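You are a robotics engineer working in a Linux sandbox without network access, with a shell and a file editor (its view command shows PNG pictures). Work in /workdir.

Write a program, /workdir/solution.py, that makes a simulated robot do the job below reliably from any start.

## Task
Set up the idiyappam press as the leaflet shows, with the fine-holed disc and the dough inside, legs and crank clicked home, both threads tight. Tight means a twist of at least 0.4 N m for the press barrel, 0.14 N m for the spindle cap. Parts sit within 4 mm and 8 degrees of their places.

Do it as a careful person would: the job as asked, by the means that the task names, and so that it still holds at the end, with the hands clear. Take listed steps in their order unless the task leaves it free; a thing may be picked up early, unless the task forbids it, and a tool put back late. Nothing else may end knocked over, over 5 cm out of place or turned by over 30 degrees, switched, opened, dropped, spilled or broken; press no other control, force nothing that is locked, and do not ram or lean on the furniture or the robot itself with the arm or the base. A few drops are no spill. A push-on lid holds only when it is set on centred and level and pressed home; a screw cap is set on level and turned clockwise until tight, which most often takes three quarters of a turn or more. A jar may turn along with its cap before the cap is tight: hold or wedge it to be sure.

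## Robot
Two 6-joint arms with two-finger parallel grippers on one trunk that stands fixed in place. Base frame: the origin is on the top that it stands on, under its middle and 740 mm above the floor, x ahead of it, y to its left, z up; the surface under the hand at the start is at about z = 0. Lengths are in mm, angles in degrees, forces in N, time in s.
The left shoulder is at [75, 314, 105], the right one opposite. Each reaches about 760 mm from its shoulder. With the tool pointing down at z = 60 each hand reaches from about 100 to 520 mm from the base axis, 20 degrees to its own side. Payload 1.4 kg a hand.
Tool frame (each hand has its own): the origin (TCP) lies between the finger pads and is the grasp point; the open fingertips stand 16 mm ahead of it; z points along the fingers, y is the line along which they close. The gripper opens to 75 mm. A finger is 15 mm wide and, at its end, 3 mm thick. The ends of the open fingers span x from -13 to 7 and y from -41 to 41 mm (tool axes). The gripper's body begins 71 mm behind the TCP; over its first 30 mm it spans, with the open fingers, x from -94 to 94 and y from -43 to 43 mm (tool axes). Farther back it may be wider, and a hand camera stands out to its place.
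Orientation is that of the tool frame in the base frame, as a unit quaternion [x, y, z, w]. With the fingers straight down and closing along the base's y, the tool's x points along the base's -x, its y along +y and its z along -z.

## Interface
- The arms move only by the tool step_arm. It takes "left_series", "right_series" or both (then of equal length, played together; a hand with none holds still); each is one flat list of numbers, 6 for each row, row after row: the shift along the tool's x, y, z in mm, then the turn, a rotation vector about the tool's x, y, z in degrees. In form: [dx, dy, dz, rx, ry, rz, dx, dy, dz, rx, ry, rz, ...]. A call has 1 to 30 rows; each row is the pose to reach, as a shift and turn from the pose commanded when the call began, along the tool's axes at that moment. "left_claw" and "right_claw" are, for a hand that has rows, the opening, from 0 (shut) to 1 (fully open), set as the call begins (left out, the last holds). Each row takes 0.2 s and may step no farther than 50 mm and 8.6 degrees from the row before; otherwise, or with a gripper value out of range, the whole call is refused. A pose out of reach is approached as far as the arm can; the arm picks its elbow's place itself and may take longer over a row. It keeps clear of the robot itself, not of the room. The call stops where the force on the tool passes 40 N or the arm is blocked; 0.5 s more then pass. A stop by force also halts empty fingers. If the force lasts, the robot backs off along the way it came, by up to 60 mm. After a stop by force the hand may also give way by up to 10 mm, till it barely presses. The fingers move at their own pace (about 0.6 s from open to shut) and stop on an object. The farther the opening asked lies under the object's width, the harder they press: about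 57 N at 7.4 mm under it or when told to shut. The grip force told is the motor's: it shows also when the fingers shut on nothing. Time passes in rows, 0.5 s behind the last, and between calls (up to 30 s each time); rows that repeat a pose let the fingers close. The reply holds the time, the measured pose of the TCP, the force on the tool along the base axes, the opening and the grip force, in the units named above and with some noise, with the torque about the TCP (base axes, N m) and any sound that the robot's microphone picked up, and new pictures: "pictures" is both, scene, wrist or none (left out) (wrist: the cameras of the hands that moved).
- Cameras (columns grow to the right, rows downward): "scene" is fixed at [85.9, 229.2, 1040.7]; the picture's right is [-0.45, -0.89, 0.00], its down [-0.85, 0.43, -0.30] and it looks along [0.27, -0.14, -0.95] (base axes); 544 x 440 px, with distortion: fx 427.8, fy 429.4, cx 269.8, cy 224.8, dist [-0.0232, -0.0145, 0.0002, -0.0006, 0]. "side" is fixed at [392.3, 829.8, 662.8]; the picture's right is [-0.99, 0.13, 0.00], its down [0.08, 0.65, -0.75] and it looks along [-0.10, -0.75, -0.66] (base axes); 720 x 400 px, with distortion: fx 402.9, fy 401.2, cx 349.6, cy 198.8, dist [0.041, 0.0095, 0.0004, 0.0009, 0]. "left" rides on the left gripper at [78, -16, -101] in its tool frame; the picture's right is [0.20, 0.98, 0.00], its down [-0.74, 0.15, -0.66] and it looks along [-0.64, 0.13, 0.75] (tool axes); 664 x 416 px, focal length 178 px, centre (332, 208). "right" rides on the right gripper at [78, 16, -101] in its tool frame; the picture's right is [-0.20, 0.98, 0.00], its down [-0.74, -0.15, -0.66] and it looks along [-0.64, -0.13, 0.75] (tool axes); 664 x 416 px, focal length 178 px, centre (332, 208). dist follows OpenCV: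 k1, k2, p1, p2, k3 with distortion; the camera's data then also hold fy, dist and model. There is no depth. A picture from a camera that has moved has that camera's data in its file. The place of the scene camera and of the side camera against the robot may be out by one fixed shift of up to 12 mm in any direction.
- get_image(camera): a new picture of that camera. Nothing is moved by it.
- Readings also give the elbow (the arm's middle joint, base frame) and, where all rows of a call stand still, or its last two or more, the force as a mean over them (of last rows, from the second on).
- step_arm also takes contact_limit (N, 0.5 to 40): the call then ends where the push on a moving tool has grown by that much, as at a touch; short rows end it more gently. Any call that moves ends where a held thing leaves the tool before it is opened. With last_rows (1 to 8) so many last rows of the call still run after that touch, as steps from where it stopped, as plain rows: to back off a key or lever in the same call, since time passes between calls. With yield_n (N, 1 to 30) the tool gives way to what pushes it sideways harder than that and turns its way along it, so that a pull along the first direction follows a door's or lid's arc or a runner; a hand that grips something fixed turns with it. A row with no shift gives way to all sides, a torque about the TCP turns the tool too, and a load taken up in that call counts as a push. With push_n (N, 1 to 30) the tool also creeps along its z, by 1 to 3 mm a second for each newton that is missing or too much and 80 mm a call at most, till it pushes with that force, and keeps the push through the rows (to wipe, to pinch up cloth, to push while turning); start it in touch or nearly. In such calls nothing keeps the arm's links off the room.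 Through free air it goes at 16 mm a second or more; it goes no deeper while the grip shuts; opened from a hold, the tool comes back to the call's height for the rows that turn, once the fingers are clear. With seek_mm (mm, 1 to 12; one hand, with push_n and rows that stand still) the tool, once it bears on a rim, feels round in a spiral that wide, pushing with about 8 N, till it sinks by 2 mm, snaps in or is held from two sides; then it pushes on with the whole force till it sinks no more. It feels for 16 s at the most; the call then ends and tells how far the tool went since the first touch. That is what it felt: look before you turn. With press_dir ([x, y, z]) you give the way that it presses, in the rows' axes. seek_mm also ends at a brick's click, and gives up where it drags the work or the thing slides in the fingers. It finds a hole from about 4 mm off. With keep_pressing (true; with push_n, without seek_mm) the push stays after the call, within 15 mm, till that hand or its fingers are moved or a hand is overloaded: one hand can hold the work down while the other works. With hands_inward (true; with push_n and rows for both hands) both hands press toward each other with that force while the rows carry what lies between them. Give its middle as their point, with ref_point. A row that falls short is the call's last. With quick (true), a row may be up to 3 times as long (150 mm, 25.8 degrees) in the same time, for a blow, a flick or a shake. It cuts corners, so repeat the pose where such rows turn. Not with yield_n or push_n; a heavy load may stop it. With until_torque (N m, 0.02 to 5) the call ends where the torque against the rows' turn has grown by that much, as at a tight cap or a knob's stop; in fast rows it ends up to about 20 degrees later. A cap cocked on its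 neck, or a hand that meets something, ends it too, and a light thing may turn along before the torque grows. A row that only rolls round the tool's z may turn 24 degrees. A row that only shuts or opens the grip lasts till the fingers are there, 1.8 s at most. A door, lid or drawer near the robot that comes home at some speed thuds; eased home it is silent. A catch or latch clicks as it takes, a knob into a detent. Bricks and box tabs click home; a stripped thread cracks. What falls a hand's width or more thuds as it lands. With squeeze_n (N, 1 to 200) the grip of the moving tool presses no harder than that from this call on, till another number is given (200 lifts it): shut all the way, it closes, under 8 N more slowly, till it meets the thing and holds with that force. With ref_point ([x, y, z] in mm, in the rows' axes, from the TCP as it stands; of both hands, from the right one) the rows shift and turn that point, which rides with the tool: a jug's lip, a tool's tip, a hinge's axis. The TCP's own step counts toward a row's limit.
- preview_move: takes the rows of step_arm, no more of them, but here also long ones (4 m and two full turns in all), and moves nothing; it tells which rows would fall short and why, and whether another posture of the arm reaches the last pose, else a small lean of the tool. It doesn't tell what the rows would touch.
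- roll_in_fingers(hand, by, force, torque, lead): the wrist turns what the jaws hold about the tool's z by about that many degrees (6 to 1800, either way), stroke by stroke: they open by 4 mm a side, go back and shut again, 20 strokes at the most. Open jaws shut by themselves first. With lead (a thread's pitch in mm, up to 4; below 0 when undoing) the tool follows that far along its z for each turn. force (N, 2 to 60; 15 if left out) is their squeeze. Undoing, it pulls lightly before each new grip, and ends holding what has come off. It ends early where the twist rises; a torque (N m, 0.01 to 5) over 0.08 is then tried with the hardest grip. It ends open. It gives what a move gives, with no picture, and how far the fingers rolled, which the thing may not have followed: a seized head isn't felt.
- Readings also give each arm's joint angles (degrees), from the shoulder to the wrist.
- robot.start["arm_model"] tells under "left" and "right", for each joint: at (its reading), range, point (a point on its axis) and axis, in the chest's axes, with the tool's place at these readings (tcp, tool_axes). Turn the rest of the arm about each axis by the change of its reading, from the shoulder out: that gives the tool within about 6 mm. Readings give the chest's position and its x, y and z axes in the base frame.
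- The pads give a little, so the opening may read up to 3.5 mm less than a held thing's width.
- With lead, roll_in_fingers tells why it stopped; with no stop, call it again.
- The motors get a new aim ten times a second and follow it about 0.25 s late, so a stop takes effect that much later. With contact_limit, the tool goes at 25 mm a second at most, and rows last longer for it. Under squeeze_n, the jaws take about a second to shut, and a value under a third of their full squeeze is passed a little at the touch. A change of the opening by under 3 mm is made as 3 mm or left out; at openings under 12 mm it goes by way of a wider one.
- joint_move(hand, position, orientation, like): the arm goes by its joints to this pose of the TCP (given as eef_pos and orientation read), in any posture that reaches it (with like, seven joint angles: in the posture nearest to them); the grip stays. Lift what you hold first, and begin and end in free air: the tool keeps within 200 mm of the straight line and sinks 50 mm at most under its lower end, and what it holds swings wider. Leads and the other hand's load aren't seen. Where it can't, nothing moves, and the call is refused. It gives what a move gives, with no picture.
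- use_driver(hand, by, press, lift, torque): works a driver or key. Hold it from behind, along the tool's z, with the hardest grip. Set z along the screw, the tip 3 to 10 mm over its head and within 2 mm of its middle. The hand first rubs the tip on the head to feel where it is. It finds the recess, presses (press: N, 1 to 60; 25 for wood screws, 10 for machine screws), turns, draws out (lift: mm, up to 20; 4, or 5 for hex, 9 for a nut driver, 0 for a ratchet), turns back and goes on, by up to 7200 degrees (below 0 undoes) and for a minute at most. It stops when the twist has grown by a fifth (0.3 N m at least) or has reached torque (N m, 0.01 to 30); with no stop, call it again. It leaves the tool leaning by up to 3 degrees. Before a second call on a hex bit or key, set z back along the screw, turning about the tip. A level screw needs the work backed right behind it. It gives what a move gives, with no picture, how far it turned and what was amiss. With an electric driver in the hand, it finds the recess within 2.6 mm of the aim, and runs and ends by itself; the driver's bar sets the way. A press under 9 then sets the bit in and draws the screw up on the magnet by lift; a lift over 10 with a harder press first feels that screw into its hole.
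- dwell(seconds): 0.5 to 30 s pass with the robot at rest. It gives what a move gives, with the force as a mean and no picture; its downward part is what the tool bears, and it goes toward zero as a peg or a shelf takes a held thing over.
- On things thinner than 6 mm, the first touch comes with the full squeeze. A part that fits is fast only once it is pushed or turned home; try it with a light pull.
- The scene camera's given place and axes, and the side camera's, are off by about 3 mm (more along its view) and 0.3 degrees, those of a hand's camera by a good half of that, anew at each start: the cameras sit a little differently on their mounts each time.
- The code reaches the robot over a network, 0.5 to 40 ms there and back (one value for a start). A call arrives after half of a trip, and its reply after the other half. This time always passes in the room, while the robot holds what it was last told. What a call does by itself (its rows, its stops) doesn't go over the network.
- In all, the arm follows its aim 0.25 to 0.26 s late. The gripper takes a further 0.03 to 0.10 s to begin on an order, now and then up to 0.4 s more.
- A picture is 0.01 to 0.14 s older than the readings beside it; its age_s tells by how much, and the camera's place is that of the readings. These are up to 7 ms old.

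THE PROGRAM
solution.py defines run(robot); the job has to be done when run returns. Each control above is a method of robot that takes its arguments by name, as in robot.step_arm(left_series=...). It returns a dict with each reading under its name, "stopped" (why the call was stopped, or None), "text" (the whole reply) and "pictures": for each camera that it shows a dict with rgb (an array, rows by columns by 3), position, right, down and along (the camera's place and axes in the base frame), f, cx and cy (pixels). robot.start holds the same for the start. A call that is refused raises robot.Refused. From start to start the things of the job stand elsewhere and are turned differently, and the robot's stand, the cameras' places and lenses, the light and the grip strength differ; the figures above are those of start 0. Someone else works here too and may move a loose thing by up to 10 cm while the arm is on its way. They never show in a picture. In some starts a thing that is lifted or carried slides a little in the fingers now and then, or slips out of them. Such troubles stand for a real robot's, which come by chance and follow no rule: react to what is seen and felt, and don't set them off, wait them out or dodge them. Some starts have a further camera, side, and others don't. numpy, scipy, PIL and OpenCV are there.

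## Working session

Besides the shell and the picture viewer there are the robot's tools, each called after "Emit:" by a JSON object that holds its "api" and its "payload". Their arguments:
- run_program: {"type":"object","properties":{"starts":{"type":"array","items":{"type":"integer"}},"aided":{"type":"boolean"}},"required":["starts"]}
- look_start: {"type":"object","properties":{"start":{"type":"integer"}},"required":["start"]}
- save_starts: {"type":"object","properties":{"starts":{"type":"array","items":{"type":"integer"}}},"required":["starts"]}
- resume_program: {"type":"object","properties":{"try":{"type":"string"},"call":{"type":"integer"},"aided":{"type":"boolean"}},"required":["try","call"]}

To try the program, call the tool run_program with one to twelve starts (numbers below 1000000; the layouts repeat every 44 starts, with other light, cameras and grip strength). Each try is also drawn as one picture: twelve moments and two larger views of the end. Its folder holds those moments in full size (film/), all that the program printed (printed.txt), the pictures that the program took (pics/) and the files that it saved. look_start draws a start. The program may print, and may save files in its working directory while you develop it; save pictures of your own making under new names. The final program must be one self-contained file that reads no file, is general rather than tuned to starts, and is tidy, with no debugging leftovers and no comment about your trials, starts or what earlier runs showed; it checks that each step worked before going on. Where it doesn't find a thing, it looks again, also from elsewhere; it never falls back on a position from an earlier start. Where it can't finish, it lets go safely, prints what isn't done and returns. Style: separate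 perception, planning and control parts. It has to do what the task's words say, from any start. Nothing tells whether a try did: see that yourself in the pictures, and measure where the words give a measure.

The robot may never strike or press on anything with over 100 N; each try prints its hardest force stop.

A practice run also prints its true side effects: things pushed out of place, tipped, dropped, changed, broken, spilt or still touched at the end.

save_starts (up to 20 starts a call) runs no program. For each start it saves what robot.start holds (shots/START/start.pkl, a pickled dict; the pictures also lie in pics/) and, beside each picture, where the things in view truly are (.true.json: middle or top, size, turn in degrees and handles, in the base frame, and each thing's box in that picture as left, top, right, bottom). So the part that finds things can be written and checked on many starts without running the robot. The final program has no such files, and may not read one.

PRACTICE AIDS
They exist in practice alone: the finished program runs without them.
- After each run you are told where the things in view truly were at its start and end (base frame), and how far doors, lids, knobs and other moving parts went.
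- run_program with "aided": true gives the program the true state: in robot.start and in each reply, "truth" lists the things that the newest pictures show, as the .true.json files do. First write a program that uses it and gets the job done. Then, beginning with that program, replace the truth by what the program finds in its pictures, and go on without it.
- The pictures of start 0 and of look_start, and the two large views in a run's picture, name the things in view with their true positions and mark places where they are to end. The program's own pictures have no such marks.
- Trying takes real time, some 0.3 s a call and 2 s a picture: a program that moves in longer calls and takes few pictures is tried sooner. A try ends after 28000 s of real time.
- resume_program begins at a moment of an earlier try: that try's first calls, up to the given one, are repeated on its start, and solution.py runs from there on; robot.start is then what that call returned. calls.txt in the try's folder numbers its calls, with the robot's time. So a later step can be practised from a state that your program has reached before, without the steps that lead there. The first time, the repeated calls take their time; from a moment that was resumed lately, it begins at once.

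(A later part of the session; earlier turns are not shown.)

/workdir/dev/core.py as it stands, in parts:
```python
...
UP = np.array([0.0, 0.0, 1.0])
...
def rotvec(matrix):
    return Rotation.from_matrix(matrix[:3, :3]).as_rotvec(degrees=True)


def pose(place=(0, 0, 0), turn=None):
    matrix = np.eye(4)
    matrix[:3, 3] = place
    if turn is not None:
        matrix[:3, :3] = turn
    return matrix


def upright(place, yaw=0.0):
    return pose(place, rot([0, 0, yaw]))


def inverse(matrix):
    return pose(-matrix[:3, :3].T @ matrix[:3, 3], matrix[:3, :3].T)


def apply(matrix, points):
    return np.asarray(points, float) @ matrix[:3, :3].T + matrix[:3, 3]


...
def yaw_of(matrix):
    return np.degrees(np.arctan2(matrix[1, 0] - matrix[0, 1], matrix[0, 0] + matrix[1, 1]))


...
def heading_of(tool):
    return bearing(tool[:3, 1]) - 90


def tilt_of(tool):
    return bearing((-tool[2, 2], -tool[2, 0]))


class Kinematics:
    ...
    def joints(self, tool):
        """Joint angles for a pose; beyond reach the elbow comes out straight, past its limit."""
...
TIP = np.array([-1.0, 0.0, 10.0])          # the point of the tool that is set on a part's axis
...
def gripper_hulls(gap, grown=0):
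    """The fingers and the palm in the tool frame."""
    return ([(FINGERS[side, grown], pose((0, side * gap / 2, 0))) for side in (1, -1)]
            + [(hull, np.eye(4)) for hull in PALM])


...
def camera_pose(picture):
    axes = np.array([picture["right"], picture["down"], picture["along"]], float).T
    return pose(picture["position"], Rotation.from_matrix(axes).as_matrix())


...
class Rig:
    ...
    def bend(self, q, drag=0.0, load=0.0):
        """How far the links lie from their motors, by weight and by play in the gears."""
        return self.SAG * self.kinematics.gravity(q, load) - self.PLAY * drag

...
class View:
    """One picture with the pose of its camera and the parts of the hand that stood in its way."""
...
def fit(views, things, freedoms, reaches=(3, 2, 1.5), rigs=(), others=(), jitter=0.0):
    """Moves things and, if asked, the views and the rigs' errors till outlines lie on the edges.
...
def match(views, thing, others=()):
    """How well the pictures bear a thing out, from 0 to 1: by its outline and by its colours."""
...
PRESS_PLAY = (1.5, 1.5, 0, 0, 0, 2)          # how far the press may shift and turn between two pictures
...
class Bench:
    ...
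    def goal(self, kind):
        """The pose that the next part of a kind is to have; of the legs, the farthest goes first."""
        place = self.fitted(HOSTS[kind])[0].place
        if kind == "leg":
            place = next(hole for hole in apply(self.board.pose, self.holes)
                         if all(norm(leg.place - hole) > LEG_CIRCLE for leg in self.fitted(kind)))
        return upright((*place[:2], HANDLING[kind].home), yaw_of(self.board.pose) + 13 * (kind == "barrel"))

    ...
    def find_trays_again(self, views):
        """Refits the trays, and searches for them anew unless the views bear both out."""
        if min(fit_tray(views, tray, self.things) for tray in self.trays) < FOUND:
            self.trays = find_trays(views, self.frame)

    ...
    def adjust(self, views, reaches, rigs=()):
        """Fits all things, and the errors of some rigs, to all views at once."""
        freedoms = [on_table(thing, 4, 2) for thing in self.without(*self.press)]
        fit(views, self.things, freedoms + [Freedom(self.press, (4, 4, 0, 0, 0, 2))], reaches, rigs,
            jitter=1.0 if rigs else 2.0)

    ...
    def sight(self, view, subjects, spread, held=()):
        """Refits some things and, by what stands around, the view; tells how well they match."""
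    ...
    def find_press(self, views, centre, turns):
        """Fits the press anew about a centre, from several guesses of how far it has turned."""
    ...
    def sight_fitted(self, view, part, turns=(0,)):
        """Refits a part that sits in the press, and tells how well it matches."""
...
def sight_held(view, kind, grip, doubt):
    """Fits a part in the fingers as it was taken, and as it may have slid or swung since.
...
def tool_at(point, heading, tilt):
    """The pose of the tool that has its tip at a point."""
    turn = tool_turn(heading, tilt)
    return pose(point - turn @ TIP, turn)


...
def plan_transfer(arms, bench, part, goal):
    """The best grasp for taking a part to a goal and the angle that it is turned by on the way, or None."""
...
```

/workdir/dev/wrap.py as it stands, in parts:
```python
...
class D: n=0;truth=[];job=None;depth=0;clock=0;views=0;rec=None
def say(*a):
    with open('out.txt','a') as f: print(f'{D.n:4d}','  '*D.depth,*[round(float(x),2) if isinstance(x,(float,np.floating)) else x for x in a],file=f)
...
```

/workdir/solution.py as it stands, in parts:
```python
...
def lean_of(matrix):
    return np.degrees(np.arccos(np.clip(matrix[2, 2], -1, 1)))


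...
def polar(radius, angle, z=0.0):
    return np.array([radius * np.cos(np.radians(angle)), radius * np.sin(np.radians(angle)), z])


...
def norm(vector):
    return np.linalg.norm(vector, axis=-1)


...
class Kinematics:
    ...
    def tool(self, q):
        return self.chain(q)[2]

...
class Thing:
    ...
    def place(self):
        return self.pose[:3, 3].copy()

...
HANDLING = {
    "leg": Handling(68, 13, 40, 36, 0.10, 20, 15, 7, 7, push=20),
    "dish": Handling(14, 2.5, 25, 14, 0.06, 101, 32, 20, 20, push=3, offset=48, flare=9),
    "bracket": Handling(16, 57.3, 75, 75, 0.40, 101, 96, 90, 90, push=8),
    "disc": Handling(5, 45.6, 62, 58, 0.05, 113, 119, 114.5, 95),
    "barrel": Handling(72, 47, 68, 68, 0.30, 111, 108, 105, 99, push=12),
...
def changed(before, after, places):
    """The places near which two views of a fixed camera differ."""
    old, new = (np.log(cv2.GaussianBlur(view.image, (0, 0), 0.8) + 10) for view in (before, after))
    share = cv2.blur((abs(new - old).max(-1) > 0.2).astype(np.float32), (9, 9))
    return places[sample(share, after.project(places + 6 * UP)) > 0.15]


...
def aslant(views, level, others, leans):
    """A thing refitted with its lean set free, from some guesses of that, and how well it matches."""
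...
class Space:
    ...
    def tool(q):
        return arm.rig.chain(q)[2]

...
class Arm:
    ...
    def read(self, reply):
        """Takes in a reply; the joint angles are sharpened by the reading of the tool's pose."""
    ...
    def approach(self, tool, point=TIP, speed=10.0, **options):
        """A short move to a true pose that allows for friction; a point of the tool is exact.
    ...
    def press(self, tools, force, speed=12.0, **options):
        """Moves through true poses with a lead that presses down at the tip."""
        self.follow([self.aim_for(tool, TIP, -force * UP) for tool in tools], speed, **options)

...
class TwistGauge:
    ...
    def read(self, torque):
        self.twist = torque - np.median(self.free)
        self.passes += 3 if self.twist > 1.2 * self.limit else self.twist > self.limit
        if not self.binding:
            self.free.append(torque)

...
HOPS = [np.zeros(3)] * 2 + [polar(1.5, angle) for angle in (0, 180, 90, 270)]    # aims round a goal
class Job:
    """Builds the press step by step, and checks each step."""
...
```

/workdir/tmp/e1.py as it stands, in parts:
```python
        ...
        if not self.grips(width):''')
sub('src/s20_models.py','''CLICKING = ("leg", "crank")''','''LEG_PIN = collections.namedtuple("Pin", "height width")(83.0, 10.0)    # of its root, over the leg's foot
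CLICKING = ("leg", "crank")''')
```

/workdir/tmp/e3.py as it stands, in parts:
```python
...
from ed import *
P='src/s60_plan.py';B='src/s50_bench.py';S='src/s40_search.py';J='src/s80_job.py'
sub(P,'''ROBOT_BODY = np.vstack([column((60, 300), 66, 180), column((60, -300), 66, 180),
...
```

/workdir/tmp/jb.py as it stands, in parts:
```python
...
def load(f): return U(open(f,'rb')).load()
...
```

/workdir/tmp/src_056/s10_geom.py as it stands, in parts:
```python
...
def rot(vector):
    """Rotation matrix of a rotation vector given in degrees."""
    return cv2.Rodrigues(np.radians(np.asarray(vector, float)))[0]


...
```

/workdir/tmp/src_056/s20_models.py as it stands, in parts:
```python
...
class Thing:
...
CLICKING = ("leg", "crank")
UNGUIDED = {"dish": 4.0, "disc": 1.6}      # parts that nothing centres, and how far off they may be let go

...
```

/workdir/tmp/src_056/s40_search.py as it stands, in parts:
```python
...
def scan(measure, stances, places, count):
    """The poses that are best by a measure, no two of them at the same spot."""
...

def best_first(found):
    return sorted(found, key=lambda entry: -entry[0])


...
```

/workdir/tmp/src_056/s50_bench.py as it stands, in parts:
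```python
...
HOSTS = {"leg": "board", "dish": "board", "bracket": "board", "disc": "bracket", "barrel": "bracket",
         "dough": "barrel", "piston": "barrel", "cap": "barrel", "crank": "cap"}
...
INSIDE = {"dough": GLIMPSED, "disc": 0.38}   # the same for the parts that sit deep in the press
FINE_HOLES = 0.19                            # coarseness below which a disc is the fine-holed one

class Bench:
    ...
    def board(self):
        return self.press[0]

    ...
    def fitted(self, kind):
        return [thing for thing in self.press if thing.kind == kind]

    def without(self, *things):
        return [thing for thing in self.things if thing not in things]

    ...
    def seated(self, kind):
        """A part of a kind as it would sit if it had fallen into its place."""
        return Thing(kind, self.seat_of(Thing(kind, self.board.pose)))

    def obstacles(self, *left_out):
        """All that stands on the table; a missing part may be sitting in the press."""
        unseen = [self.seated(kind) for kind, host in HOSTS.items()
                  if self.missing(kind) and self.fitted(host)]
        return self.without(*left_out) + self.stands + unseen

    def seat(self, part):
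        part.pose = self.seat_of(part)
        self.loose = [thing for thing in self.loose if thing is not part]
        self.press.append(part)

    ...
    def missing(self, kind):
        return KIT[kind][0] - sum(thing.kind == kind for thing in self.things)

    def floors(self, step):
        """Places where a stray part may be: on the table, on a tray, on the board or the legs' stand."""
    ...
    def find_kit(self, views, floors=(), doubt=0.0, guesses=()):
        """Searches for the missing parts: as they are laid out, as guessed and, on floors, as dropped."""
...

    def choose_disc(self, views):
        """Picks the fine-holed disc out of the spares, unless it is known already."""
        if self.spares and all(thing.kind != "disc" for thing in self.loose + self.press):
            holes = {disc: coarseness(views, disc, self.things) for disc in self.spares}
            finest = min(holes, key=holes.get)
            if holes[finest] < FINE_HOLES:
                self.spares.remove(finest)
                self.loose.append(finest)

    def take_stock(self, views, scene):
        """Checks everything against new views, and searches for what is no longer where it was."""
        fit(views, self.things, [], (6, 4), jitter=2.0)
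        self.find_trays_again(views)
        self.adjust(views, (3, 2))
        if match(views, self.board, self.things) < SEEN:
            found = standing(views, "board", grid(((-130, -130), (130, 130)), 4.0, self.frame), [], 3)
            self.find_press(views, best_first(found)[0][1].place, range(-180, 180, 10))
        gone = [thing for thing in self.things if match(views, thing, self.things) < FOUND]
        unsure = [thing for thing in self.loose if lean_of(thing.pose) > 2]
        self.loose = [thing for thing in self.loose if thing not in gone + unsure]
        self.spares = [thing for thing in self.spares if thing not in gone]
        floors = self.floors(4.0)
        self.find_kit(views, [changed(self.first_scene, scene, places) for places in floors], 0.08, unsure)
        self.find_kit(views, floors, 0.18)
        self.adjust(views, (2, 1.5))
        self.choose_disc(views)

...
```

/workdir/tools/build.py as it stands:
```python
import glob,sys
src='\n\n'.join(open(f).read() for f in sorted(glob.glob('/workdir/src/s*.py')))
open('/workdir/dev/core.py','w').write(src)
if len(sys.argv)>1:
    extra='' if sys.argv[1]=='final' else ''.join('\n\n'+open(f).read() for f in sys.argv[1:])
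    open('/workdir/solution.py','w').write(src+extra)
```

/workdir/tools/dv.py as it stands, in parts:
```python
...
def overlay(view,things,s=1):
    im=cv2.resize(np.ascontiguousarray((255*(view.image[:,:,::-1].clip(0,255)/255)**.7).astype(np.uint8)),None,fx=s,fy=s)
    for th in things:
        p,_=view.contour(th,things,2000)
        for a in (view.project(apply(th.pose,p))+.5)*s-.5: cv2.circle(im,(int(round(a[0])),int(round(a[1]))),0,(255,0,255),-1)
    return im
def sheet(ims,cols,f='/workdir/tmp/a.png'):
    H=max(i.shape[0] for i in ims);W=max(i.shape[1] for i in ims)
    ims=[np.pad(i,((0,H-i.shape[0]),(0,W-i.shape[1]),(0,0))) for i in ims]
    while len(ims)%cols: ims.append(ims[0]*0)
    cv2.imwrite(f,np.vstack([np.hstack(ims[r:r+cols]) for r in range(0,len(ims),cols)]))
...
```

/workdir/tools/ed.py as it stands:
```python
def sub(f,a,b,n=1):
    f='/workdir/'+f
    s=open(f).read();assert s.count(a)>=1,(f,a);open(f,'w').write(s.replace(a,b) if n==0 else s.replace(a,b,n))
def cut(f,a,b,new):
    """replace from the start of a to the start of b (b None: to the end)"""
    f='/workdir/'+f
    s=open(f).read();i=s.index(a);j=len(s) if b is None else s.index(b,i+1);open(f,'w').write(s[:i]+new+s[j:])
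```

```bash
cd /workdir; export OMP_NUM_THREADS=1; python - <<'E'
import sys;sys.path.insert(0,'tools')
from ed import *
f='src/s50_bench.py'
cut(f,'    def obstacles(self, *left_out):','    def seat(self, part):','''    def unseen(self):
        """The missing parts as they may be sitting in the press."""
        return [self.seated(kind) for kind, host in HOSTS.items() if self.missing(kind) and self.fitted(host)]

    def obstacles(self, *left_out):
        return self.without(*left_out) + self.stands + self.unseen()

''')
sub(f,'''FINE_HOLES = 0.19 ''','''PERCHING = ("bracket", "cap")                # parts that may come to rest aslant on top of the press
FINE_HOLES = 0.19 ''')
sub(f,'''    def choose_disc(self, views):''','''    def perched(self, views):
        """Missing parts as they seem to sit aslant on their places."""
        leans = [polar(lean, angle) for lean in (10, 22) for angle in range(0, 360, 45)]
        parts = [aslant(views, part, self.things, leans)[1] for part in self.unseen() if part.kind in PERCHING]
        return [part for part in parts if lean_of(part.pose) > 4]

    def choose_disc(self, views):''')
sub(f,'''        floors = self.floors(4.0)
        self.find_kit(views, [changed(self.first_scene, scene, places) for places in floors], 0.08, unsure)
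''','''        floors, guesses = self.floors(4.0), unsure + self.perched(views)
        self.find_kit(views, [changed(self.first_scene, scene, places) for places in floors], 0.08, guesses)
''')
E
cat > dev/crook.py <<'E'
# ---------------- practice only: lets parts go off their place on purpose ----------------
_set_in=Job.set_in
def set_in(j,arm,yaw):
    if not hasattr(D,'crooks'):
        D.rng=np.random.default_rng(int(abs(j.bench.board.place[1])*1000)%100000)
        D.crooks=set() if norm(j.bench.board.place[:2]-(330,152))<12 else {'cap','bracket'}
    kind=arm.held.kind
    if kind not in D.crooks: return _set_in(j,arm,yaw)
    D.crooks.remove(kind);how=HANDLING[kind];hop=polar(7 if kind=='cap' else 4,D.rng.uniform(0,360))
    say('CROOK',kind,hop);print('CROOK',D.n,kind,hop)
    old=HOPS[:];HOPS[:]=[hop];low=Job.__dict__['lower']
    def lower(arm,tool):
        for h in (how.entry+3,how.entry,how.entry-1): arm.approach(tool(h),arm.grip[:3,3])
        return True
    Job.lower=staticmethod(lower)
    try: return _set_in(j,arm,yaw)
    finally: HOPS[:]=old;Job.lower=low
Job.set_in=set_in
E
python tools/build.py dev/wrap.py dev/crook.py; python -c "import ast;ast.parse(open('solution.py').read())"; awk 'length>112' src/*.py
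```

```text
(no output)
```

Emit:
{"api": "run_program", "payload": {"starts": [954,803,812], "aided": true}}

```text
start 954: the program ran to its end; ended at 1037 s after 650 calls; force stops 0; side effects: none; picture: runs/058_start954/film.png
truly, at the start (base frame, mm): round press board middle [329.0, 150.0, 10.0], turned -90.0 degrees; noodle dish middle [278.0, 538.0, 14.0], turned -101.0 degrees; three-cornered bracket middle [254.0, 386.0, 15.0], turned -101.0 degrees; fine-holed disc middle [240.0, -89.0, 16.0], turned -89.0 degrees; rice dough roll middle [328.0, 1.0, 31.0], turned -89.0 degrees; brass piston middle [325.0, -77.0, 16.0], turned -89.0 degrees; press leg middle [417.0, 531.0, 54.0], turned -101.0 degrees; press leg middle [407.0, 477.0, 54.0], turned -101.0 degrees; press leg middle [396.0, 424.0, 54.0], turned -102.0 degrees; press barrel middle [414.0, -21.0, 44.0], turned -89.0 degrees; spindle cap middle [416.0, -135.0, 39.0], turned -89.0 degrees; press crank middle [327.0, -184.0, 23.0], turned -89.0 degrees; dark tray middle [301.0, 447.0, 10.0], turned -101.0 degrees; slotted disc middle [242.0, -169.0, 16.0], turned -89.0 degrees; dark tray middle [330.0, -107.0, 7.0], turned -89.0 degrees; star-holed disc middle [238.0, -9.0, 16.0], turned -89.0 degrees
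truly, at the end (base frame, mm): round press board middle [328.0, 150.0, 10.0], turned -91.0 degrees; noodle dish middle [330.0, 151.0, 30.0], turned -164.0 degrees; three-cornered bracket middle [320.0, 136.0, 101.0], turned 148.0 degrees; fine-holed disc middle [329.0, 150.0, 97.0], turned -55.0 degrees; rice dough roll middle [329.0, 150.0, 126.0], turned -70.0 degrees; brass piston middle [329.0, 149.0, 165.0], turned -63.0 degrees; press leg middle [296.0, 97.0, 54.0], turned -178.0 degrees; press leg middle [299.0, 204.0, 54.0], turned -138.0 degrees; press leg middle [390.0, 149.0, 54.0], turned -134.0 degrees; press barrel middle [326.0, 128.0, 139.0], turned -96.0 degrees; spindle cap middle [328.0, 149.0, 204.0], turned -82.0 degrees; press crank middle [329.0, 122.0, 246.0], turned -89.0 degrees; dark tray middle [301.0, 447.0, 10.0], turned -101.0 degrees
The press is set up.

start 803: the program ran to its end; ended at 1521 s after 743 calls; force stops 0; side effects: none; picture: runs/058_start803/film.png
truly, at the start (base frame, mm): round press board middle [308.0, 152.0, 10.0], turned -95.0 degrees; noodle dish middle [317.0, 532.0, 14.0], turned -99.0 degrees; three-cornered bracket middle [297.0, 381.0, 15.0], turned -99.0 degrees; fine-holed disc middle [276.0, -89.0, 16.0], turned -91.0 degrees; rice dough roll middle [367.0, -2.0, 31.0], turned -91.0 degrees; brass piston middle [361.0, -80.0, 16.0], turned -91.0 degrees; press leg middle [456.0, 530.0, 54.0], turned -99.0 degrees; press leg middle [447.0, 475.0, 54.0], turned -99.0 degrees; press leg middle [438.0, 421.0, 54.0], turned -99.0 degrees; press barrel middle [452.0, -27.0, 44.0], turned -91.0 degrees; spindle cap middle [450.0, -141.0, 39.0], turned -91.0 degrees; press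 crank middle [359.0, -187.0, 23.0], turned -91.0 degrees; slotted disc middle [274.0, -169.0, 16.0], turned -91.0 degrees; dark tray middle [365.0, -110.0, 7.0], turned -91.0 degrees; dark tray middle [342.0, 442.0, 10.0], turned -99.0 degrees; star-holed disc middle [277.0, -9.0, 16.0], turned -91.0 degrees
truly, at the end (base frame, mm): round press board middle [306.0, 150.0, 10.0], turned -99.0 degrees; noodle dish middle [306.0, 151.0, 30.0], turned -175.0 degrees; three-cornered bracket middle [322.0, 148.0, 101.0], turned -100.0 degrees; fine-holed disc middle [306.0, 150.0, 97.0], turned -65.0 degrees; rice dough roll middle [306.0, 152.0, 126.0], turned -92.0 degrees; brass piston middle [307.0, 150.0, 165.0], turned -69.0 degrees; press leg middle [267.0, 102.0, 54.0], turned -178.0 degrees; press leg middle [284.0, 208.0, 54.0], turned -134.0 degrees; press leg middle [368.0, 141.0, 54.0], turned -130.0 degrees; press barrel middle [301.0, 130.0, 139.0], turned -104.0 degrees; spindle cap middle [287.0, 139.0, 206.0], turned -89.0 degrees; press crank middle [359.0, -187.0, 23.0], turned -91.0 degrees; dark tray middle [342.0, 442.0, 10.0], turned -99.0 degrees; slotted disc middle [274.0, -169.0, 16.0], turned -91.0 degrees
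CROOK 176 bracket [0.1 4.  0. ]
CROOK 453 cap [-6.9 -1.   0. ]
Setback (set in the cap): the cap does not show in its place
TIPPED 497 spindle cap [287.0, 139.0, 206.0] 24
Setback (set in the cap): the cap is not to be found
TIPPED 539 spindle cap [287.0, 139.0, 206.0] 24
Setback (set in the cap): the cap is not to be found
TIPPED 584 spindle cap [287.0, 139.0, 206.0] 24
Setback (set in the cap): the cap is not to be found
TIPPED 615 spindle cap [287.0, 139.0, 206.0] 24
Setback (set in the cap): the cap is not to be found
TIPPED 650 spindle cap [287.0, 139.0, 206.0] 24
Setback (set in the cap): the cap is not to be found
TIPPED 692 spindle cap [287.0, 139.0, 206.0] 24
Setback (set in the cap): the cap is not to be found
TIPPED 738 spindle cap [287.0, 139.0, 206.0] 24
Setback (set in the cap): the cap is not to be found
Not done: set in the cap, screw the cap tight, set in the crank

start 812: the program ran to its end; ended at 1090 s after 445 calls; force stops 0; side effects: none; picture: runs/058_start812/film.png
truly, at the start (base frame, mm): round press board middle [283.0, -85.0, 10.0], turned -92.0 degrees; noodle dish middle [228.0, 266.0, 14.0], turned -81.0 degrees; three-cornered bracket middle [258.0, 116.0, 15.0], turned -81.0 degrees; fine-holed disc middle [204.0, -333.0, 16.0], turned -86.0 degrees; rice dough roll middle [288.0, -239.0, 31.0], turned -86.0 degrees; brass piston middle [289.0, -317.0, 16.0], turned -86.0 degrees; press leg middle [361.0, 308.0, 54.0], turned -81.0 degrees; press leg middle [370.0, 254.0, 54.0], turned -81.0 degrees; press leg middle [379.0, 200.0, 54.0], turned -81.0 degrees; press barrel middle [375.0, -257.0, 44.0], turned -86.0 degrees; spindle cap middle [383.0, -371.0, 39.0], turned -86.0 degrees; press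 crank middle [296.0, -424.0, 23.0], turned -86.0 degrees; dark tray middle [296.0, -347.0, 7.0], turned -86.0 degrees; dark tray middle [281.0, 189.0, 10.0], turned -81.0 degrees; star-holed disc middle [199.0, -253.0, 16.0], turned -86.0 degrees; slotted disc middle [210.0, -413.0, 16.0], turned -86.0 degrees
truly, at the end (base frame, mm): round press board middle [283.0, -85.0, 10.0], turned -92.0 degrees; noodle dish middle [283.0, -84.0, 30.0], turned 172.0 degrees; three-cornered bracket middle [295.0, -88.0, 112.0], turned -91.0 degrees; fine-holed disc middle [204.0, -333.0, 16.0], turned -86.0 degrees; rice dough roll middle [288.0, -239.0, 31.0], turned -86.0 degrees; brass piston middle [289.0, -317.0, 16.0], turned -86.0 degrees; press leg middle [345.0, -87.0, 54.0], turned -136.0 degrees; press leg middle [253.0, -31.0, 54.0], turned -132.0 degrees; press leg middle [250.0, -138.0, 54.0], turned -130.0 degrees; press barrel middle [375.0, -257.0, 44.0], turned -86.0 degrees; spindle cap middle [383.0, -371.0, 39.0], turned -86.0 degrees; press crank middle [296.0, -424.0, 23.0], turned -86.0 degrees; slotted disc middle [210.0, -413.0, 16.0], turned -86.0 degrees; dark tray middle [296.0, -347.0, 7.0], turned -86.0 degrees; star-holed disc middle [199.0, -253.0, 16.0], turned -86.0 degrees
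CROOK 185 bracket [-3.3 -2.2  0. ]
Setback (set in the bracket): the bracket does not show in its place
Setback (set in the bracket): the bracket is not to be found
Setback (set in the bracket): the bracket is not to be found
Setback (set in the bracket): the bracket is not to be found
Setback (set in the bracket): the bracket is not to be found
Setback (set in the bracket): the bracket is not to be found
Setback (set in the bracket): the bracket is not to be found
Setback (set in the bracket): the bracket is not to be found
Not done: set in the bracket, set in the disc, set in the barrel, screw the barrel tight, set in the dough, set in the piston, set in the cap, screw the cap tight, set in the crank
```

```bash
cd /workdir; export OMP_NUM_THREADS=1; ls runs/058_start803/stock* runs/058_start812/stock*; grep -n "STEP 10 cap" -A42 runs/058_start954/out.txt | cut -c1-200 | sed -n 12,44p; python - <<'E'
import sys;sys.path.insert(0,'tmp')
from jb import *
for d in ('803','812'):
  for f in sorted(glob.glob(f'runs/058_start{d}/stock*'))[:3]:
    b,V,T,S=load(f)
    fit(V,b.things,[],(6,4),jitter=2.0);b.find_trays_again(V);b.adjust(V,(3,2))
    t0=time.time();leans=[polar(lean, angle) for lean in (10, 22) for angle in range(0, 360, 45)]
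    for p in b.unseen():
        q,t=aslant(V,p,b.things,leans);print(d,p.kind,round(q,2),t.place-p.place,round(lean_of(t.pose),1),t.pose[:2,2],'level',match(V,p,b.things),round(time.time()-t0,1),len(V))
E
```

```text
runs/058_start803/stock497.pkl
runs/058_start803/stock539.pkl
runs/058_start803/stock584.pkl
runs/058_start803/stock615.pkl
runs/058_start803/stock650.pkl
runs/058_start803/stock692.pkl
runs/058_start803/stock738.pkl
runs/058_start812/stock227.pkl
runs/058_start812/stock263.pkl
runs/058_start812/stock304.pkl
runs/058_start812/stock332.pkl
runs/058_start812/stock364.pkl
runs/058_start812/stock400.pkl
runs/058_start812/stock441.pkl
471- 453  sight_held 0.55 [ 0.1 -0.3 -0.3] [-0.4 -0.6  0. ]
472- 453  sight_press 0.52 board@[322.5 148.2  -0. ] err[-6.5 -2.8 -0. ] yaw-0.0 tilt 0.0/0 | piston@[322.8 148.3 153. ] err[-7.2 -2.7 -0. ] yaw-0.0 tilt 0.0/0 trim [-2.  -0.1 -0.1 -0.3 -0.5 -1.4]
473- 453  TRUE-taken [ 0.6 -0.  -1.7] tilt 0 0.3 TRUE-grip [ 0.3  0.2 -1.4] 0.9
474- 454  approach z 189.0 miss [-0.7 -0.2  0.9] [ 0.1 -0.2  0.2] F [ 1.9 -1.8 -0.6] gap 57.2
475- 455  approach z 184.0 miss [-0.9  0.3  1.2] [ 0.2 -0.   0.3] F [ 2.8 -1.7 -0.5] gap 57.2
476- 456  sight_held 0.56 [ 0.1 -0.3 -0.3] [-0.2 -0.4  0. ]
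477- 456  sight_press 0.52 board@[322.6 148.1  -0. ] err[-6.4 -2.9 -0. ] yaw0.1 tilt 0.0/0 | piston@[322.9 148.2 153. ] err[-7.1 -2.8 -0. ] yaw0.0 tilt 0.0/0 trim [-2.1  0.3  0.7 -1.4  0.  -1.5]
478- 456  TRUE-taken [ 1.3 -0.1 -2. ] tilt 1 0.74 TRUE-grip [ 1.1  0.2 -1.7] 0.33
479- 457  approach z 179.5 miss [0.6 0.3 0.2] [0.2 0.1 0.5] F [ 2.5 -3.1  1.4] gap 57.2
480- 458  approach z 175.0 miss [0.4 0.1 0.9] [ 0.1 -0.2 -0.1] F [ 2.5 -1.1  2.5] gap 57.2
481- 459  press 6 hd -30.23 lag -0.27 miss [-0.8 -0.8 -0.1] z 174.9 F [-0.5  0.2  3.1] M 0.04 gap 57.2
482- 460  press 0.0 hd -30.5 lag 0.33 miss [1.2 1.  0.9] z 175.78 F [ 2.3 -2.   2.3] M 0.0 gap 57.2
483- 461  fingers 75 -> 74.9
484- 463  sight_press 0.6 board@[322.8 148.1  -0. ] err[-7.2 -2.9 -0. ] yaw-0.1 tilt 0.0/0 | piston@[323.2 148.2 153. ] err[-6.8 -1.8 -0. ] yaw0.0 tilt 0.0/0 trim [-2.8 -1.1  0.6 -1.2 -1.8 -2.7]
485- 463  sight_fitted 0.59 cap@[322.6 148.  175.9] err[-7.4 -3.   0.9] yaw-0.0 tilt 0.6/0 off [-0.1 -0.3  0.9]
486- 463  === STEP 11 cap clock 726.7 cpu 73.39
487- 464  travel left [322.6 148.  211.5] 18 16 gap 74.9
488- 465  sight_press 0.56 board@[323.2 148.   -0. ] err[-6.8 -3.  -0. ] yaw-0.3 tilt 0.0/0 | cap@[323.  147.9 175. ] err[-7.  -3.1  0. ] yaw-0.0 tilt 0.0/0 trim [-1.2 -1.2  1.9 -0.6 -0.8 -1.1]
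489- 466  approach z 198.5 miss [ 1.2 -0.7 -1.4] [-0.2  0.2 -0.2] F [ 4.4 -2.3  2.5] gap 74.9
490- 467  approach z 190.5 miss [ 0.2 -0.   0. ] [-0.3  0.1 -0.2] F [ 3.3 -2.   3.4] gap 74.9
491- 468  approach z 187.5 miss [ 0.1 -0.6  0.2] [-0.   0.2 -0.2] F [0.1 0.3 2.3] gap 74.9
492- 469  approach z 186.5 miss [ 0.6  0.5 -0.6] [ 0.1  0.5 -0.1] F [-0.6 -0.1  1.9] gap 74.9
493- 470  fingers 0 -> 57.2
494- 471  press 4.5 hd -6.07 lag 0.65 miss [-0.1  0.  -0.3] z 184.92 F [ 2.5 -2.3  8.3] M 0.12 gap 57.2
495- 472  press 4.5 hd -30.07 lag 0.49 miss [ 0.1  0.3 -0.3] z 184.63 F [ 2.1 -2.2  7.7] M 0.09 gap 57.2
496- 473  press 4.5 hd -54.07 lag 0.82 miss [-0.2 -0.  -0.4] z 184.27 F [-1.7  1.6  2.2] M 0.12 gap 57.2
497- 474  press 4.5 hd -78.07 lag 0.94 miss [ 0.   0.3 -0.3] z 184.01 F [-2.1  1.3  2.8] M 0.05 gap 57.2
498- 475  press 0.0 hd -77.13 lag 0.22 miss [0.3 0.6 0.8] z 184.78 F [ 2.1 -1.1  4.2] M 0.0 gap 57.2
499- 476  fingers 75 -> 74.9
500- 478  approach z 189.97 miss [-0.6 -0.4  0.3] [-0.3 -0.1 -0.3] F [-1.6  1.4 -2. ] gap 74.9
501- 479  approach z 186.97 miss [-0.8  0.7 -0.7] [ 0.2  0.8 -0.1] F [-1.1  0.5  1.7] gap 74.9
502- 480  approach z 185.97 miss [ 1.4  1.2 -1.2] [0.2 0.3 0. ] F [-0.1 -1.1 -1.3] gap 74.9
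803 cap 0.23 [6.39 4.2  2.65] 12.3 [-0.17 -0.13] level 0.18876871148332788 3.1 12
803 cap 0.23 [-2.33 -3.41  5.15] 7.5 [-0.04  0.13] level 0.1866460717369603 3.7 14
803 cap 0.22 [ 0.09 -0.48  2.43] 2.1 [0.03 0.01] level 0.1761371094715028 4.5 16
812 bracket 0.64 [-2.96 -2.5  11.3 ] 0.1 [ 0. -0.] level 0.21904858002500407 5.4 12
812 bracket 0.64 [-3.05 -2.58 11.43] 0.1 [ 0. -0.] level 0.206415391077656 6.7 14
812 bracket 0.66 [-2.9  -2.63 11.4 ] 0.1 [-0. -0.] level 0.20288417824091004 8.4 16
```

```bash
cd /workdir; export OMP_NUM_THREADS=1; python - <<'E'
import sys;sys.path.insert(0,'tools')
from ed import *
f='src/s50_bench.py'
cut(f,'    def perched(self, views):','    def choose_disc(self, views):','')
sub(f,'''        floors, guesses = self.floors(4.0), unsure + self.perched(views)
        self.find_kit(views, [changed(self.first_scene, scene, places) for places in floors], 0.08, guesses)
''','''        unsure += [thing for part in self.unseen() for thing in perched(views, part, self.things)]
        floors = self.floors(4.0)
        self.find_kit(views, [changed(self.first_scene, scene, places) for places in floors], 0.08, unsure)
''')
sub(f,'''PERCHING = ("bracket", "cap")                # parts that may come to rest aslant on top of the press
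''','')
f='src/s40_search.py'
sub(f,'def best_first(found):','''def perched(views, seated, others):
    """A part as it may have come to rest over its seat, too high or aslant; nothing if it is seated."""
    if seated.kind not in PERCHING:
        return []
    leans = [np.zeros(3)] + [polar(lean, angle) for lean in (12, 24) for angle in range(0, 360, 30)]
    places = seated.place + np.mgrid[-12:13:3, -12:13:3, -3:13:3].reshape(3, -1).T
    measure, found = functools.partial(likeness, views, seated.shape, 1), []
    for stance in (pose(turn=rot(lean) @ seated.pose[:3, :3]) for lean in leans):
        spot = scan(measure, [stance], places, 1)[0]
        found.append((match(views, Thing(seated.kind, spot), others), Thing(seated.kind, spot)))
    thing = best_first(aslant(views, guess, others, []) for _, guess in best_first(found)[:4])[0][1]
    return [thing] * bool(lean_of(thing.pose) > 4 or norm(thing.place - seated.place) > 4)


def best_first(found):''')
sub('src/s20_models.py','''UNGUIDED = {''','''PERCHING = ("bracket", "cap")              # parts that may come to rest on top of their seats
UNGUIDED = {''')
E
grep -n "^def pose" -A6 src/s10_geom.py; python tools/build.py; cat > tmp/perch.py <<'E'
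import sys;sys.path.insert(0,'tmp')
from jb import *
for d in sys.argv[1:]:
  for f in sorted(glob.glob(f'runs/{d}/stock*'))[:4]:
    b,V,T,S=load(f)
    fit(V,b.things,[],(6,4),jitter=2.0);b.find_trays_again(V);b.adjust(V,(3,2))
    t0=time.time()
    for p in b.unseen():
        for t in perched(V,p,b.things): print(d,p.kind,round(match(V,t,b.things),2),t.place-p.place,round(lean_of(t.pose),1),t.pose[:2,2],round(time.time()-t0,1),len(V))
E
python tmp/perch.py 058_start803 058_start812
```

```text
17:def pose(place=(0, 0, 0), turn=None):
18-    matrix = np.eye(4)
19-    matrix[:3, 3] = place
20-    if turn is not None:
21-        matrix[:3, :3] = turn
22-    return matrix
23-
058_start803 cap 0.63 [-7.65 -4.05 -0.6 ] 23.8 [-0.35 -0.2 ] 2.7 12
058_start803 cap 0.63 [-7.73 -4.09 -0.65] 23.6 [-0.35 -0.2 ] 3.3 14
058_start803 cap 0.6 [-8.   -3.97 -0.72] 23.7 [-0.35 -0.2 ] 3.8 16
058_start803 cap 0.62 [-7.67 -4.21 -0.53] 23.6 [-0.35 -0.2 ] 2.3 10
058_start812 bracket 0.64 [-2.97 -2.49 11.38] 0.1 [-0. -0.] 4.1 12
058_start812 bracket 0.64 [-3.05 -2.58 11.46] 0.1 [ 0. -0.] 5.6 14
058_start812 bracket 0.66 [-2.9  -2.63 11.43] 0.1 [-0.  0.] 6.1 16
058_start812 bracket 0.64 [-2.74 -2.58 11.16] 0.1 [0. 0.] 4.5 10
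```

```bash
cd /workdir; export OMP_NUM_THREADS=1; time python - <<'E'
import sys;sys.path.insert(0,'tmp')
from jb import *
for f in ['runs/058_start803/step10.pkl','runs/058_start954/step10.pkl']+sorted(glob.glob('runs/056*/step10.pkl'))[:5]:
    n,j,_=load(f);b=j.bench;cap=[t for t in b.loose if t.kind=='cap'][0];seat=b.seated('cap');out=[]
    for a in range(0,360,45):
        cap.pose=pose(seat.place+polar(8.5,a),rot(polar(24,a+90)))
        t0=time.time();p=plan_transfer(j.arms,b,cap,b.goal('cap'))
        out.append(f'{a}:'+(f'{p[0].arm.name[0]}{p[0].tilt:.0f}' if p else 'None'))
    print(f.split('/')[1],b.board.place[:2],*out)
E
```

```text
058_start803 [313.38 159.45] 0:l37 45:l25 90:l13 135:l13 180:l13 225:l16 270:l31 315:r34
058_start954 [322.7  148.08] 0:l37 45:l25 90:l10 135:l10 180:l10 225:l13 270:l31 315:r37
056_start806 [331.44  89.54] 0:l43 45:l28 90:l19 135:l19 180:l19 225:l22 270:r31 315:r31
056_start812 [283.07 -89.1 ] 0:r37 45:l25 90:l25 135:r22 180:r13 225:r13 270:r13 315:r22
056_start814 [370.55  69.37] 0:l40 45:l25 90:l16 135:l16 180:l16 225:l19 270:r31 315:r31
056_start817 [326.99 161.97] 0:l43 45:l31 90:l16 135:l16 180:l16 225:l16 270:l34 315:r40
056_start824 [325.73 173.71] 0:l42 45:l28 90:l16 135:l13 180:l13 225:l16 270:l31 315:r40
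real	0m18.334s
user	0m17.424s
sys	0m0.074s
```

```bash
cd /workdir; export OMP_NUM_THREADS=1; sed -n 70,90p tools/dv.py; cat > tmp/c954c.py <<'E'
import sys;sys.path.insert(0,'tmp')
from jb import *
n,j,_=load('runs/058_start954/step10.pkl');b=j.bench;arm=j.arms[0];K=arm.kinematics
cap=[t for t in b.loose if t.kind=='cap'][0]
def view(n,gap,load=0,drag=0):
    d=json.load(open(f'runs/057_start954/pics/{n}_left.json'));d['rgb']=cv2.imread(f'runs/057_start954/pics/{n}_left.png')[:,:,::-1]
    q=K.joints(camera_pose(d)@inverse(arm.rig.mount))
    v=View(d,arm.rig,q+arm.rig.bend(q,drag,load),gripper_hulls(gap,grown=2));v.gap=gap;return v
v=view(500,20);b.find_press([v],b.board.place+(1,2,0),range(8,-30,-4))
for t in b.fitted('barrel'): b.sight_fitted(v,t,range(0,360,15));t.pose=upright((*b.board.place[:2],99),yaw_of(t.pose))
print('500',b.sight(v,b.press,PRESS_PLAY),b.board.place,yaw_of(b.board.pose),v.jitter)
for n in (504,509):
    v=view(n,75);print(n,b.sight(v,[cap],(2,2,.3,0,0,0)),cap.place,v.jitter,apply(v.tool,TIP),heading_of(v.tool),tilt_of(v.tool))
T=tool_at(cap.place+11.5*UP,heading_of(v.tool),tilt_of(v.tool));grip=inverse(T)@cap.pose
ims=[]
for n in (515,518):
    v=view(n,57.2,.2);m=v.own_hulls;v.own_hulls=gripper_hulls(59.2)
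    q,g=sight_held(v,'cap',grip,0);v.own_hulls=m
    print(n,'held',round(q,2),(v.tool@g-v.tool@grip)[:3,3],rotvec(v.tool@g@inverse(v.tool@grip)),'tilt',tilt_of(v.tool),heading_of(v.tool))
    cap.pose=v.tool@g;q=b.sight(v,b.press,PRESS_PLAY,[cap]);cap.pose=v.tool@g
    print('   press',round(q,2),b.board.place,v.jitter,'cap-axis',rot([0,0,20])@(cap.place-b.board.place),[round(match([v],t,b.things),2) for t in b.press])
    ims.append(overlay(v,b.things,3)[0:900,596:1396].copy())
sheet(ims,2)
E
python tmp/c954c.py
```

```text
    T=[Thing(k,p.copy()) for k,p in s['things']];B=Bench.__new__(Bench)
    B.trays=[t for t in T if t.kind=='tray'];B.press=[t for t,p in zip(T,s['press']) if p];B.loose=[t for t in T if t not in B.trays+B.press];B.spares=[]
    v.bench=B;v.held=None;v.truth=s['truth'];v.gap=s['gap'];v.n=n
    if s['held']: v.held=T[s['held'][0]];v.grip=s['held'][1].copy();v.held.pose=v.tool@v.grip
    return v
def crop(v,X,half=70,s=4,things=(),others=(),gamma=.7):
    c=v.project(np.array(X,float)).round().astype(int);g=(np.arange(2*half*s)+.5)/s-half-.5
    px=np.stack(np.meshgrid(g+c[0],g+c[1]),-1)
    im=np.ascontiguousarray((255*(sample(v.image,px,cv2.INTER_CUBIC)[:,:,::-1].clip(0,255)/255)**gamma).astype(np.uint8))
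    for th in things:
        p,_=v.contour(th,[*things,*others],2000)
        for a in (v.project(apply(th.pose,p))-c+half+.5)*s-.5: cv2.circle(im,(int(round(a[0])),int(round(a[1]))),1,(255,0,255),-1)
    return im
def true_place(t):
    k=NAMES[t['name']];P=upright([*t['centre'][:2],t['foot_top_z'][0]],t['yaw'])
    return (P@pose([{'barrel':-21.5,'crank':-27}.get(k,0),-15.5*(k=='bracket'),0]))[:3,3]
def true_of(v,th):
    c=[t for t in v.truth if NAMES.get(t['name'])==th.kind]
    return min(c,key=lambda t:norm(true_place(t)-th.place)) if c else None
def numbers(d): return sorted(int(x.split('/')[-1][:-4]) for x in glob.glob(f'/workdir/runs/{d}/views/*'))
500 0.5473915199981765 [323.41 149.2   -0.  ] -91.13125109918884 [-0.2  -0.02  0.03  0.01 -0.04 -0.02]
504 0.6137165856769365 [ 409.57 -137.79    4.01] [-0.06  0.12  0.12  0.08  0.27 -0.15] [ 404.1  -134.95   54.15] -36.688306428897654 23.35034277735318
509 0.5667906549382382 [ 408.1  -138.7     3.96] [ 0.05  0.06  0.02 -0.13 -0.02  0.01] [ 412.5  -136.92   21.39] -36.12058267708535 25.146718861676362
515 held 0.51 [ 1.13 -0.3   0.06] [ 0.72  0.77 -0.01] tilt 25.046940943554052 -29.69565354357413
   press 0.55 [323.15 149.2   -0.  ] [-0.34 -0.02  0.08 -0.08 -0.07 -0.18] cap-axis [  5.43  -1.92 194.59] [0.48, 0.0, 0.3, 0.35, 0.38, 0.55, 0.0, 0.47, 0.0, 0.13]
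518 held 0.57 [ 1.83 -0.51 -0.6 ] [ 1.04  1.44 -0.2 ] tilt 25.350872951240316 -29.320981362548267
   press 0.53 [323.24 149.17  -0.  ] [-0.33 -0.03  0.11 -0.13 -0.04 -0.15] cap-axis [ -0.82   1.14 183.07] [0.51, 0.0, 0.35, 0.38, 0.29, 0.53, 0.0, 0.49, 0.0, 0.0]
```

```bash
cd /workdir; export OMP_NUM_THREADS=1; python - <<'E'
import glob,re
Z=[]
for f in sorted(glob.glob('runs/04*/out.txt')+glob.glob('runs/05*/out.txt')):
    s=open(f).read()
    m=re.search(r'STEP 10 cap.*?(?=STEP 11|\Z)',s,re.S)
    if m:
        z=re.findall(r'press 6 hd.*? z ([\d.]+) F',m.group(0))
        if z: Z.append(round(float(z[-1]),1))
print(len(Z),sorted(Z))
E
echo 'ATTEMPTS=4' >> dev/crook.py; python tools/build.py dev/wrap.py dev/crook.py
```

```text
48 [172.7, 173.8, 174.0, 174.1, 174.1, 174.2, 174.2, 174.3, 174.4, 174.4, 174.5, 174.5, 174.5, 174.5, 174.5, 174.6, 174.6, 174.7, 174.7, 174.7, 174.7, 174.7, 174.7, 174.8, 174.8, 174.8, 174.9, 174.9, 174.9, 174.9, 174.9, 174.9, 174.9, 174.9, 175.0, 175.1, 175.1, 175.1, 175.1, 175.2, 175.2, 175.3, 175.4, 175.4, 175.4, 175.5, 175.6, 175.7]
```

Emit:
{"api": "run_program", "payload": {"starts": [803,812,829], "aided": true}}

```text
start 803: the program ran to its end; ended at 1271 s after 760 calls; force stops 0; side effects: none; picture: runs/059_start803/film.png
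truly, at the start (base frame, mm): round press board middle [308.0, 152.0, 10.0], turned -95.0 degrees; noodle dish middle [317.0, 532.0, 14.0], turned -99.0 degrees; three-cornered bracket middle [297.0, 381.0, 15.0], turned -99.0 degrees; fine-holed disc middle [276.0, -89.0, 16.0], turned -91.0 degrees; rice dough roll middle [367.0, -2.0, 31.0], turned -91.0 degrees; brass piston middle [361.0, -80.0, 16.0], turned -91.0 degrees; press leg middle [456.0, 530.0, 54.0], turned -99.0 degrees; press leg middle [447.0, 475.0, 54.0], turned -99.0 degrees; press leg middle [438.0, 421.0, 54.0], turned -99.0 degrees; press barrel middle [452.0, -27.0, 44.0], turned -91.0 degrees; spindle cap middle [450.0, -141.0, 39.0], turned -91.0 degrees; press crank middle [359.0, -187.0, 23.0], turned -91.0 degrees; slotted disc middle [274.0, -169.0, 16.0], turned -91.0 degrees; dark tray middle [365.0, -110.0, 7.0], turned -91.0 degrees; dark tray middle [342.0, 442.0, 10.0], turned -99.0 degrees; star-holed disc middle [277.0, -9.0, 16.0], turned -91.0 degrees
truly, at the end (base frame, mm): round press board middle [305.0, 151.0, 10.0], turned -97.0 degrees; noodle dish middle [312.0, 153.0, 30.0], turned -172.0 degrees; three-cornered bracket middle [321.0, 149.0, 101.0], turned -98.0 degrees; fine-holed disc middle [306.0, 151.0, 97.0], turned -63.0 degrees; rice dough roll middle [306.0, 151.0, 126.0], turned -92.0 degrees; brass piston middle [306.0, 151.0, 165.0], turned -72.0 degrees; press leg middle [268.0, 101.0, 54.0], turned -174.0 degrees; press leg middle [281.0, 208.0, 54.0], turned -132.0 degrees; press leg middle [367.0, 143.0, 54.0], turned -129.0 degrees; press barrel middle [301.0, 130.0, 139.0], turned -103.0 degrees; spindle cap middle [305.0, 151.0, 204.0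], turned -108.0 degrees; press crank middle [302.0, 124.0, 246.0], turned -97.0 degrees; dark tray middle [342.0, 442.0, 10.0], turned -99.0 degrees; slotted disc middle [274.0, -169.0, 16.0], turned -91.0 degrees
CROOK 179 bracket [ 4.  -0.5  0. ]
Setback (set in the bracket): the bracket does not show in its place
CROOK 508 cap [-6.5 -2.7  0. ]
SLID? 510 cap [ 1.1 -0.7 -7.7] 1
SLID? 513 cap [ 1.9 -0.8 -7.3] 1
Setback (set in the cap): the cap does not show in its place
The press is set up.

start 812: the program ran to its end; ended at 1232 s after 632 calls; force stops 0; side effects: press cover on the floor; picture: runs/059_start812/film.png
truly, at the start (base frame, mm): round press board middle [283.0, -85.0, 10.0], turned -92.0 degrees; noodle dish middle [228.0, 266.0, 14.0], turned -81.0 degrees; three-cornered bracket middle [258.0, 116.0, 15.0], turned -81.0 degrees; fine-holed disc middle [204.0, -333.0, 16.0], turned -86.0 degrees; rice dough roll middle [288.0, -239.0, 31.0], turned -86.0 degrees; brass piston middle [289.0, -317.0, 16.0], turned -86.0 degrees; press leg middle [361.0, 308.0, 54.0], turned -81.0 degrees; press leg middle [370.0, 254.0, 54.0], turned -81.0 degrees; press leg middle [379.0, 200.0, 54.0], turned -81.0 degrees; press barrel middle [375.0, -257.0, 44.0], turned -86.0 degrees; spindle cap middle [383.0, -371.0, 39.0], turned -86.0 degrees; press crank middle [296.0, -424.0, 23.0], turned -86.0 degrees; dark tray middle [296.0, -347.0, 7.0], turned -86.0 degrees; dark tray middle [281.0, 189.0, 10.0], turned -81.0 degrees; star-holed disc middle [199.0, -253.0, 16.0], turned -86.0 degrees; slotted disc middle [210.0, -413.0, 16.0], turned -86.0 degrees
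truly, at the end (base frame, mm): round press board middle [282.0, -85.0, 10.0], turned -93.0 degrees; noodle dish middle [281.0, -84.0, 30.0], turned 170.0 degrees; three-cornered bracket middle [298.0, -87.0, 101.0], turned -94.0 degrees; fine-holed disc middle [282.0, -86.0, 97.0], turned 0.0 degrees; rice dough roll middle [283.0, -85.0, 126.0], turned -56.0 degrees; brass piston middle [282.0, -86.0, 165.0], turned -52.0 degrees; press leg middle [344.0, -89.0, 54.0], turned -138.0 degrees; press leg middle [254.0, -30.0, 54.0], turned -134.0 degrees; press leg middle [248.0, -137.0, 54.0], turned -131.0 degrees; press barrel middle [280.0, -107.0, 139.0], turned -96.0 degrees; spindle cap middle [-368.0, 421.0, -705.0], turned -94.0 degrees; press crank middle [296.0, -424.0, 23.0], turned -86.0 degrees; slotted disc middle [210.0, -413.0, 16.0], turned -86.0 degrees; dark tray middle [296.0, -347.0, 7.0], turned -86.0 degrees; star-holed disc middle [199.0, -253.0, 16.0], turned -86.0 degrees
CROOK 182 bracket [1.1 3.8 0. ]
Setback (set in the bracket): the bracket does not show in its place
CROOK 505 cap [-4.8 -5.1  0. ]
Setback (set in the cap): the cap does not show in its place
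Setback (set in the cap): the cap is not to be found
Setback (set in the cap): the cap is not to be found
Setback (set in the cap): the cap is not to be found
Not done: set in the cap, screw the cap tight, set in the crank

start 829: the program ran to its end; ended at 1860 s after 987 calls; force stops 0; side effects: none; picture: runs/059_start829/film.png
truly, at the start (base frame, mm): round press board middle [306.0, -115.0, 10.0], turned -82.0 degrees; noodle dish middle [283.0, 250.0, 14.0], turned -95.0 degrees; three-cornered bracket middle [277.0, 97.0, 15.0], turned -95.0 degrees; fine-holed disc middle [253.0, -364.0, 16.0], turned -102.0 degrees; rice dough roll middle [360.0, -298.0, 31.0], turned -102.0 degrees; brass piston middle [338.0, -373.0, 16.0], turned -102.0 degrees; press leg middle [422.0, 259.0, 54.0], turned -95.0 degrees; press leg middle [418.0, 204.0, 54.0], turned -95.0 degrees; press leg middle [414.0, 149.0, 54.0], turned -95.0 degrees; press barrel middle [437.0, -340.0, 44.0], turned -102.0 degrees; spindle cap middle [413.0, -451.0, 39.0], turned -102.0 degrees; press crank middle [315.0, -478.0, 23.0], turned -102.0 degrees; star-holed disc middle [270.0, -286.0, 16.0], turned -102.0 degrees; dark tray middle [336.0, -403.0, 7.0], turned -102.0 degrees; dark tray middle [316.0, 162.0, 10.0], turned -95.0 degrees; slotted disc middle [236.0, -442.0, 16.0], turned -102.0 degrees
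truly, at the end (base frame, mm): round press board middle [306.0, -115.0, 10.0], turned -86.0 degrees; noodle dish middle [306.0, -115.0, 30.0], turned -98.0 degrees; three-cornered bracket middle [321.0, -114.0, 101.0], turned -86.0 degrees; fine-holed disc middle [306.0, -116.0, 97.0], turned -49.0 degrees; rice dough roll middle [306.0, -116.0, 126.0], turned -63.0 degrees; brass piston middle [306.0, -115.0, 165.0], turned -63.0 degrees; press leg middle [271.0, -64.0, 54.0], turned -152.0 degrees; press leg middle [279.0, -171.0, 54.0], turned -148.0 degrees; press leg middle [368.0, -111.0, 54.0], turned -129.0 degrees; press barrel middle [305.0, -137.0, 139.0], turned -91.0 degrees; spindle cap middle [306.0, -116.0, 204.0], turned -43.0 degrees; press crank middle [308.0, -143.0, 246.0], turned -86.0 degrees; slotted disc middle [236.0, -442.0, 16.0], turned -102.0 degrees; dark tray middle [336.0, -403.0, 7.0], turned -102.0 degrees; star-holed disc middle [270.0, -286.0, 16.0], turned -102.0 degrees
Setback (set in leg 2): the leg has slid through the fingers
CROOK 260 bracket [-3.9  0.7  0. ]
Setback (set in the bracket): the bracket does not show in its place
Setback (set in the bracket): the bracket does not show in its place
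Setback (set in the disc): the disc does not show in its place
Setback (set in the disc): the disc is not to be found
Setback (set in the disc): the disc is not to be found
CROOK 733 cap [-1.9  6.7  0. ]
Setback (set in the cap): the cap does not show in its place
TIPPED 777 spindle cap [303.0, -91.0, 206.0] 24
The press is set up.
```

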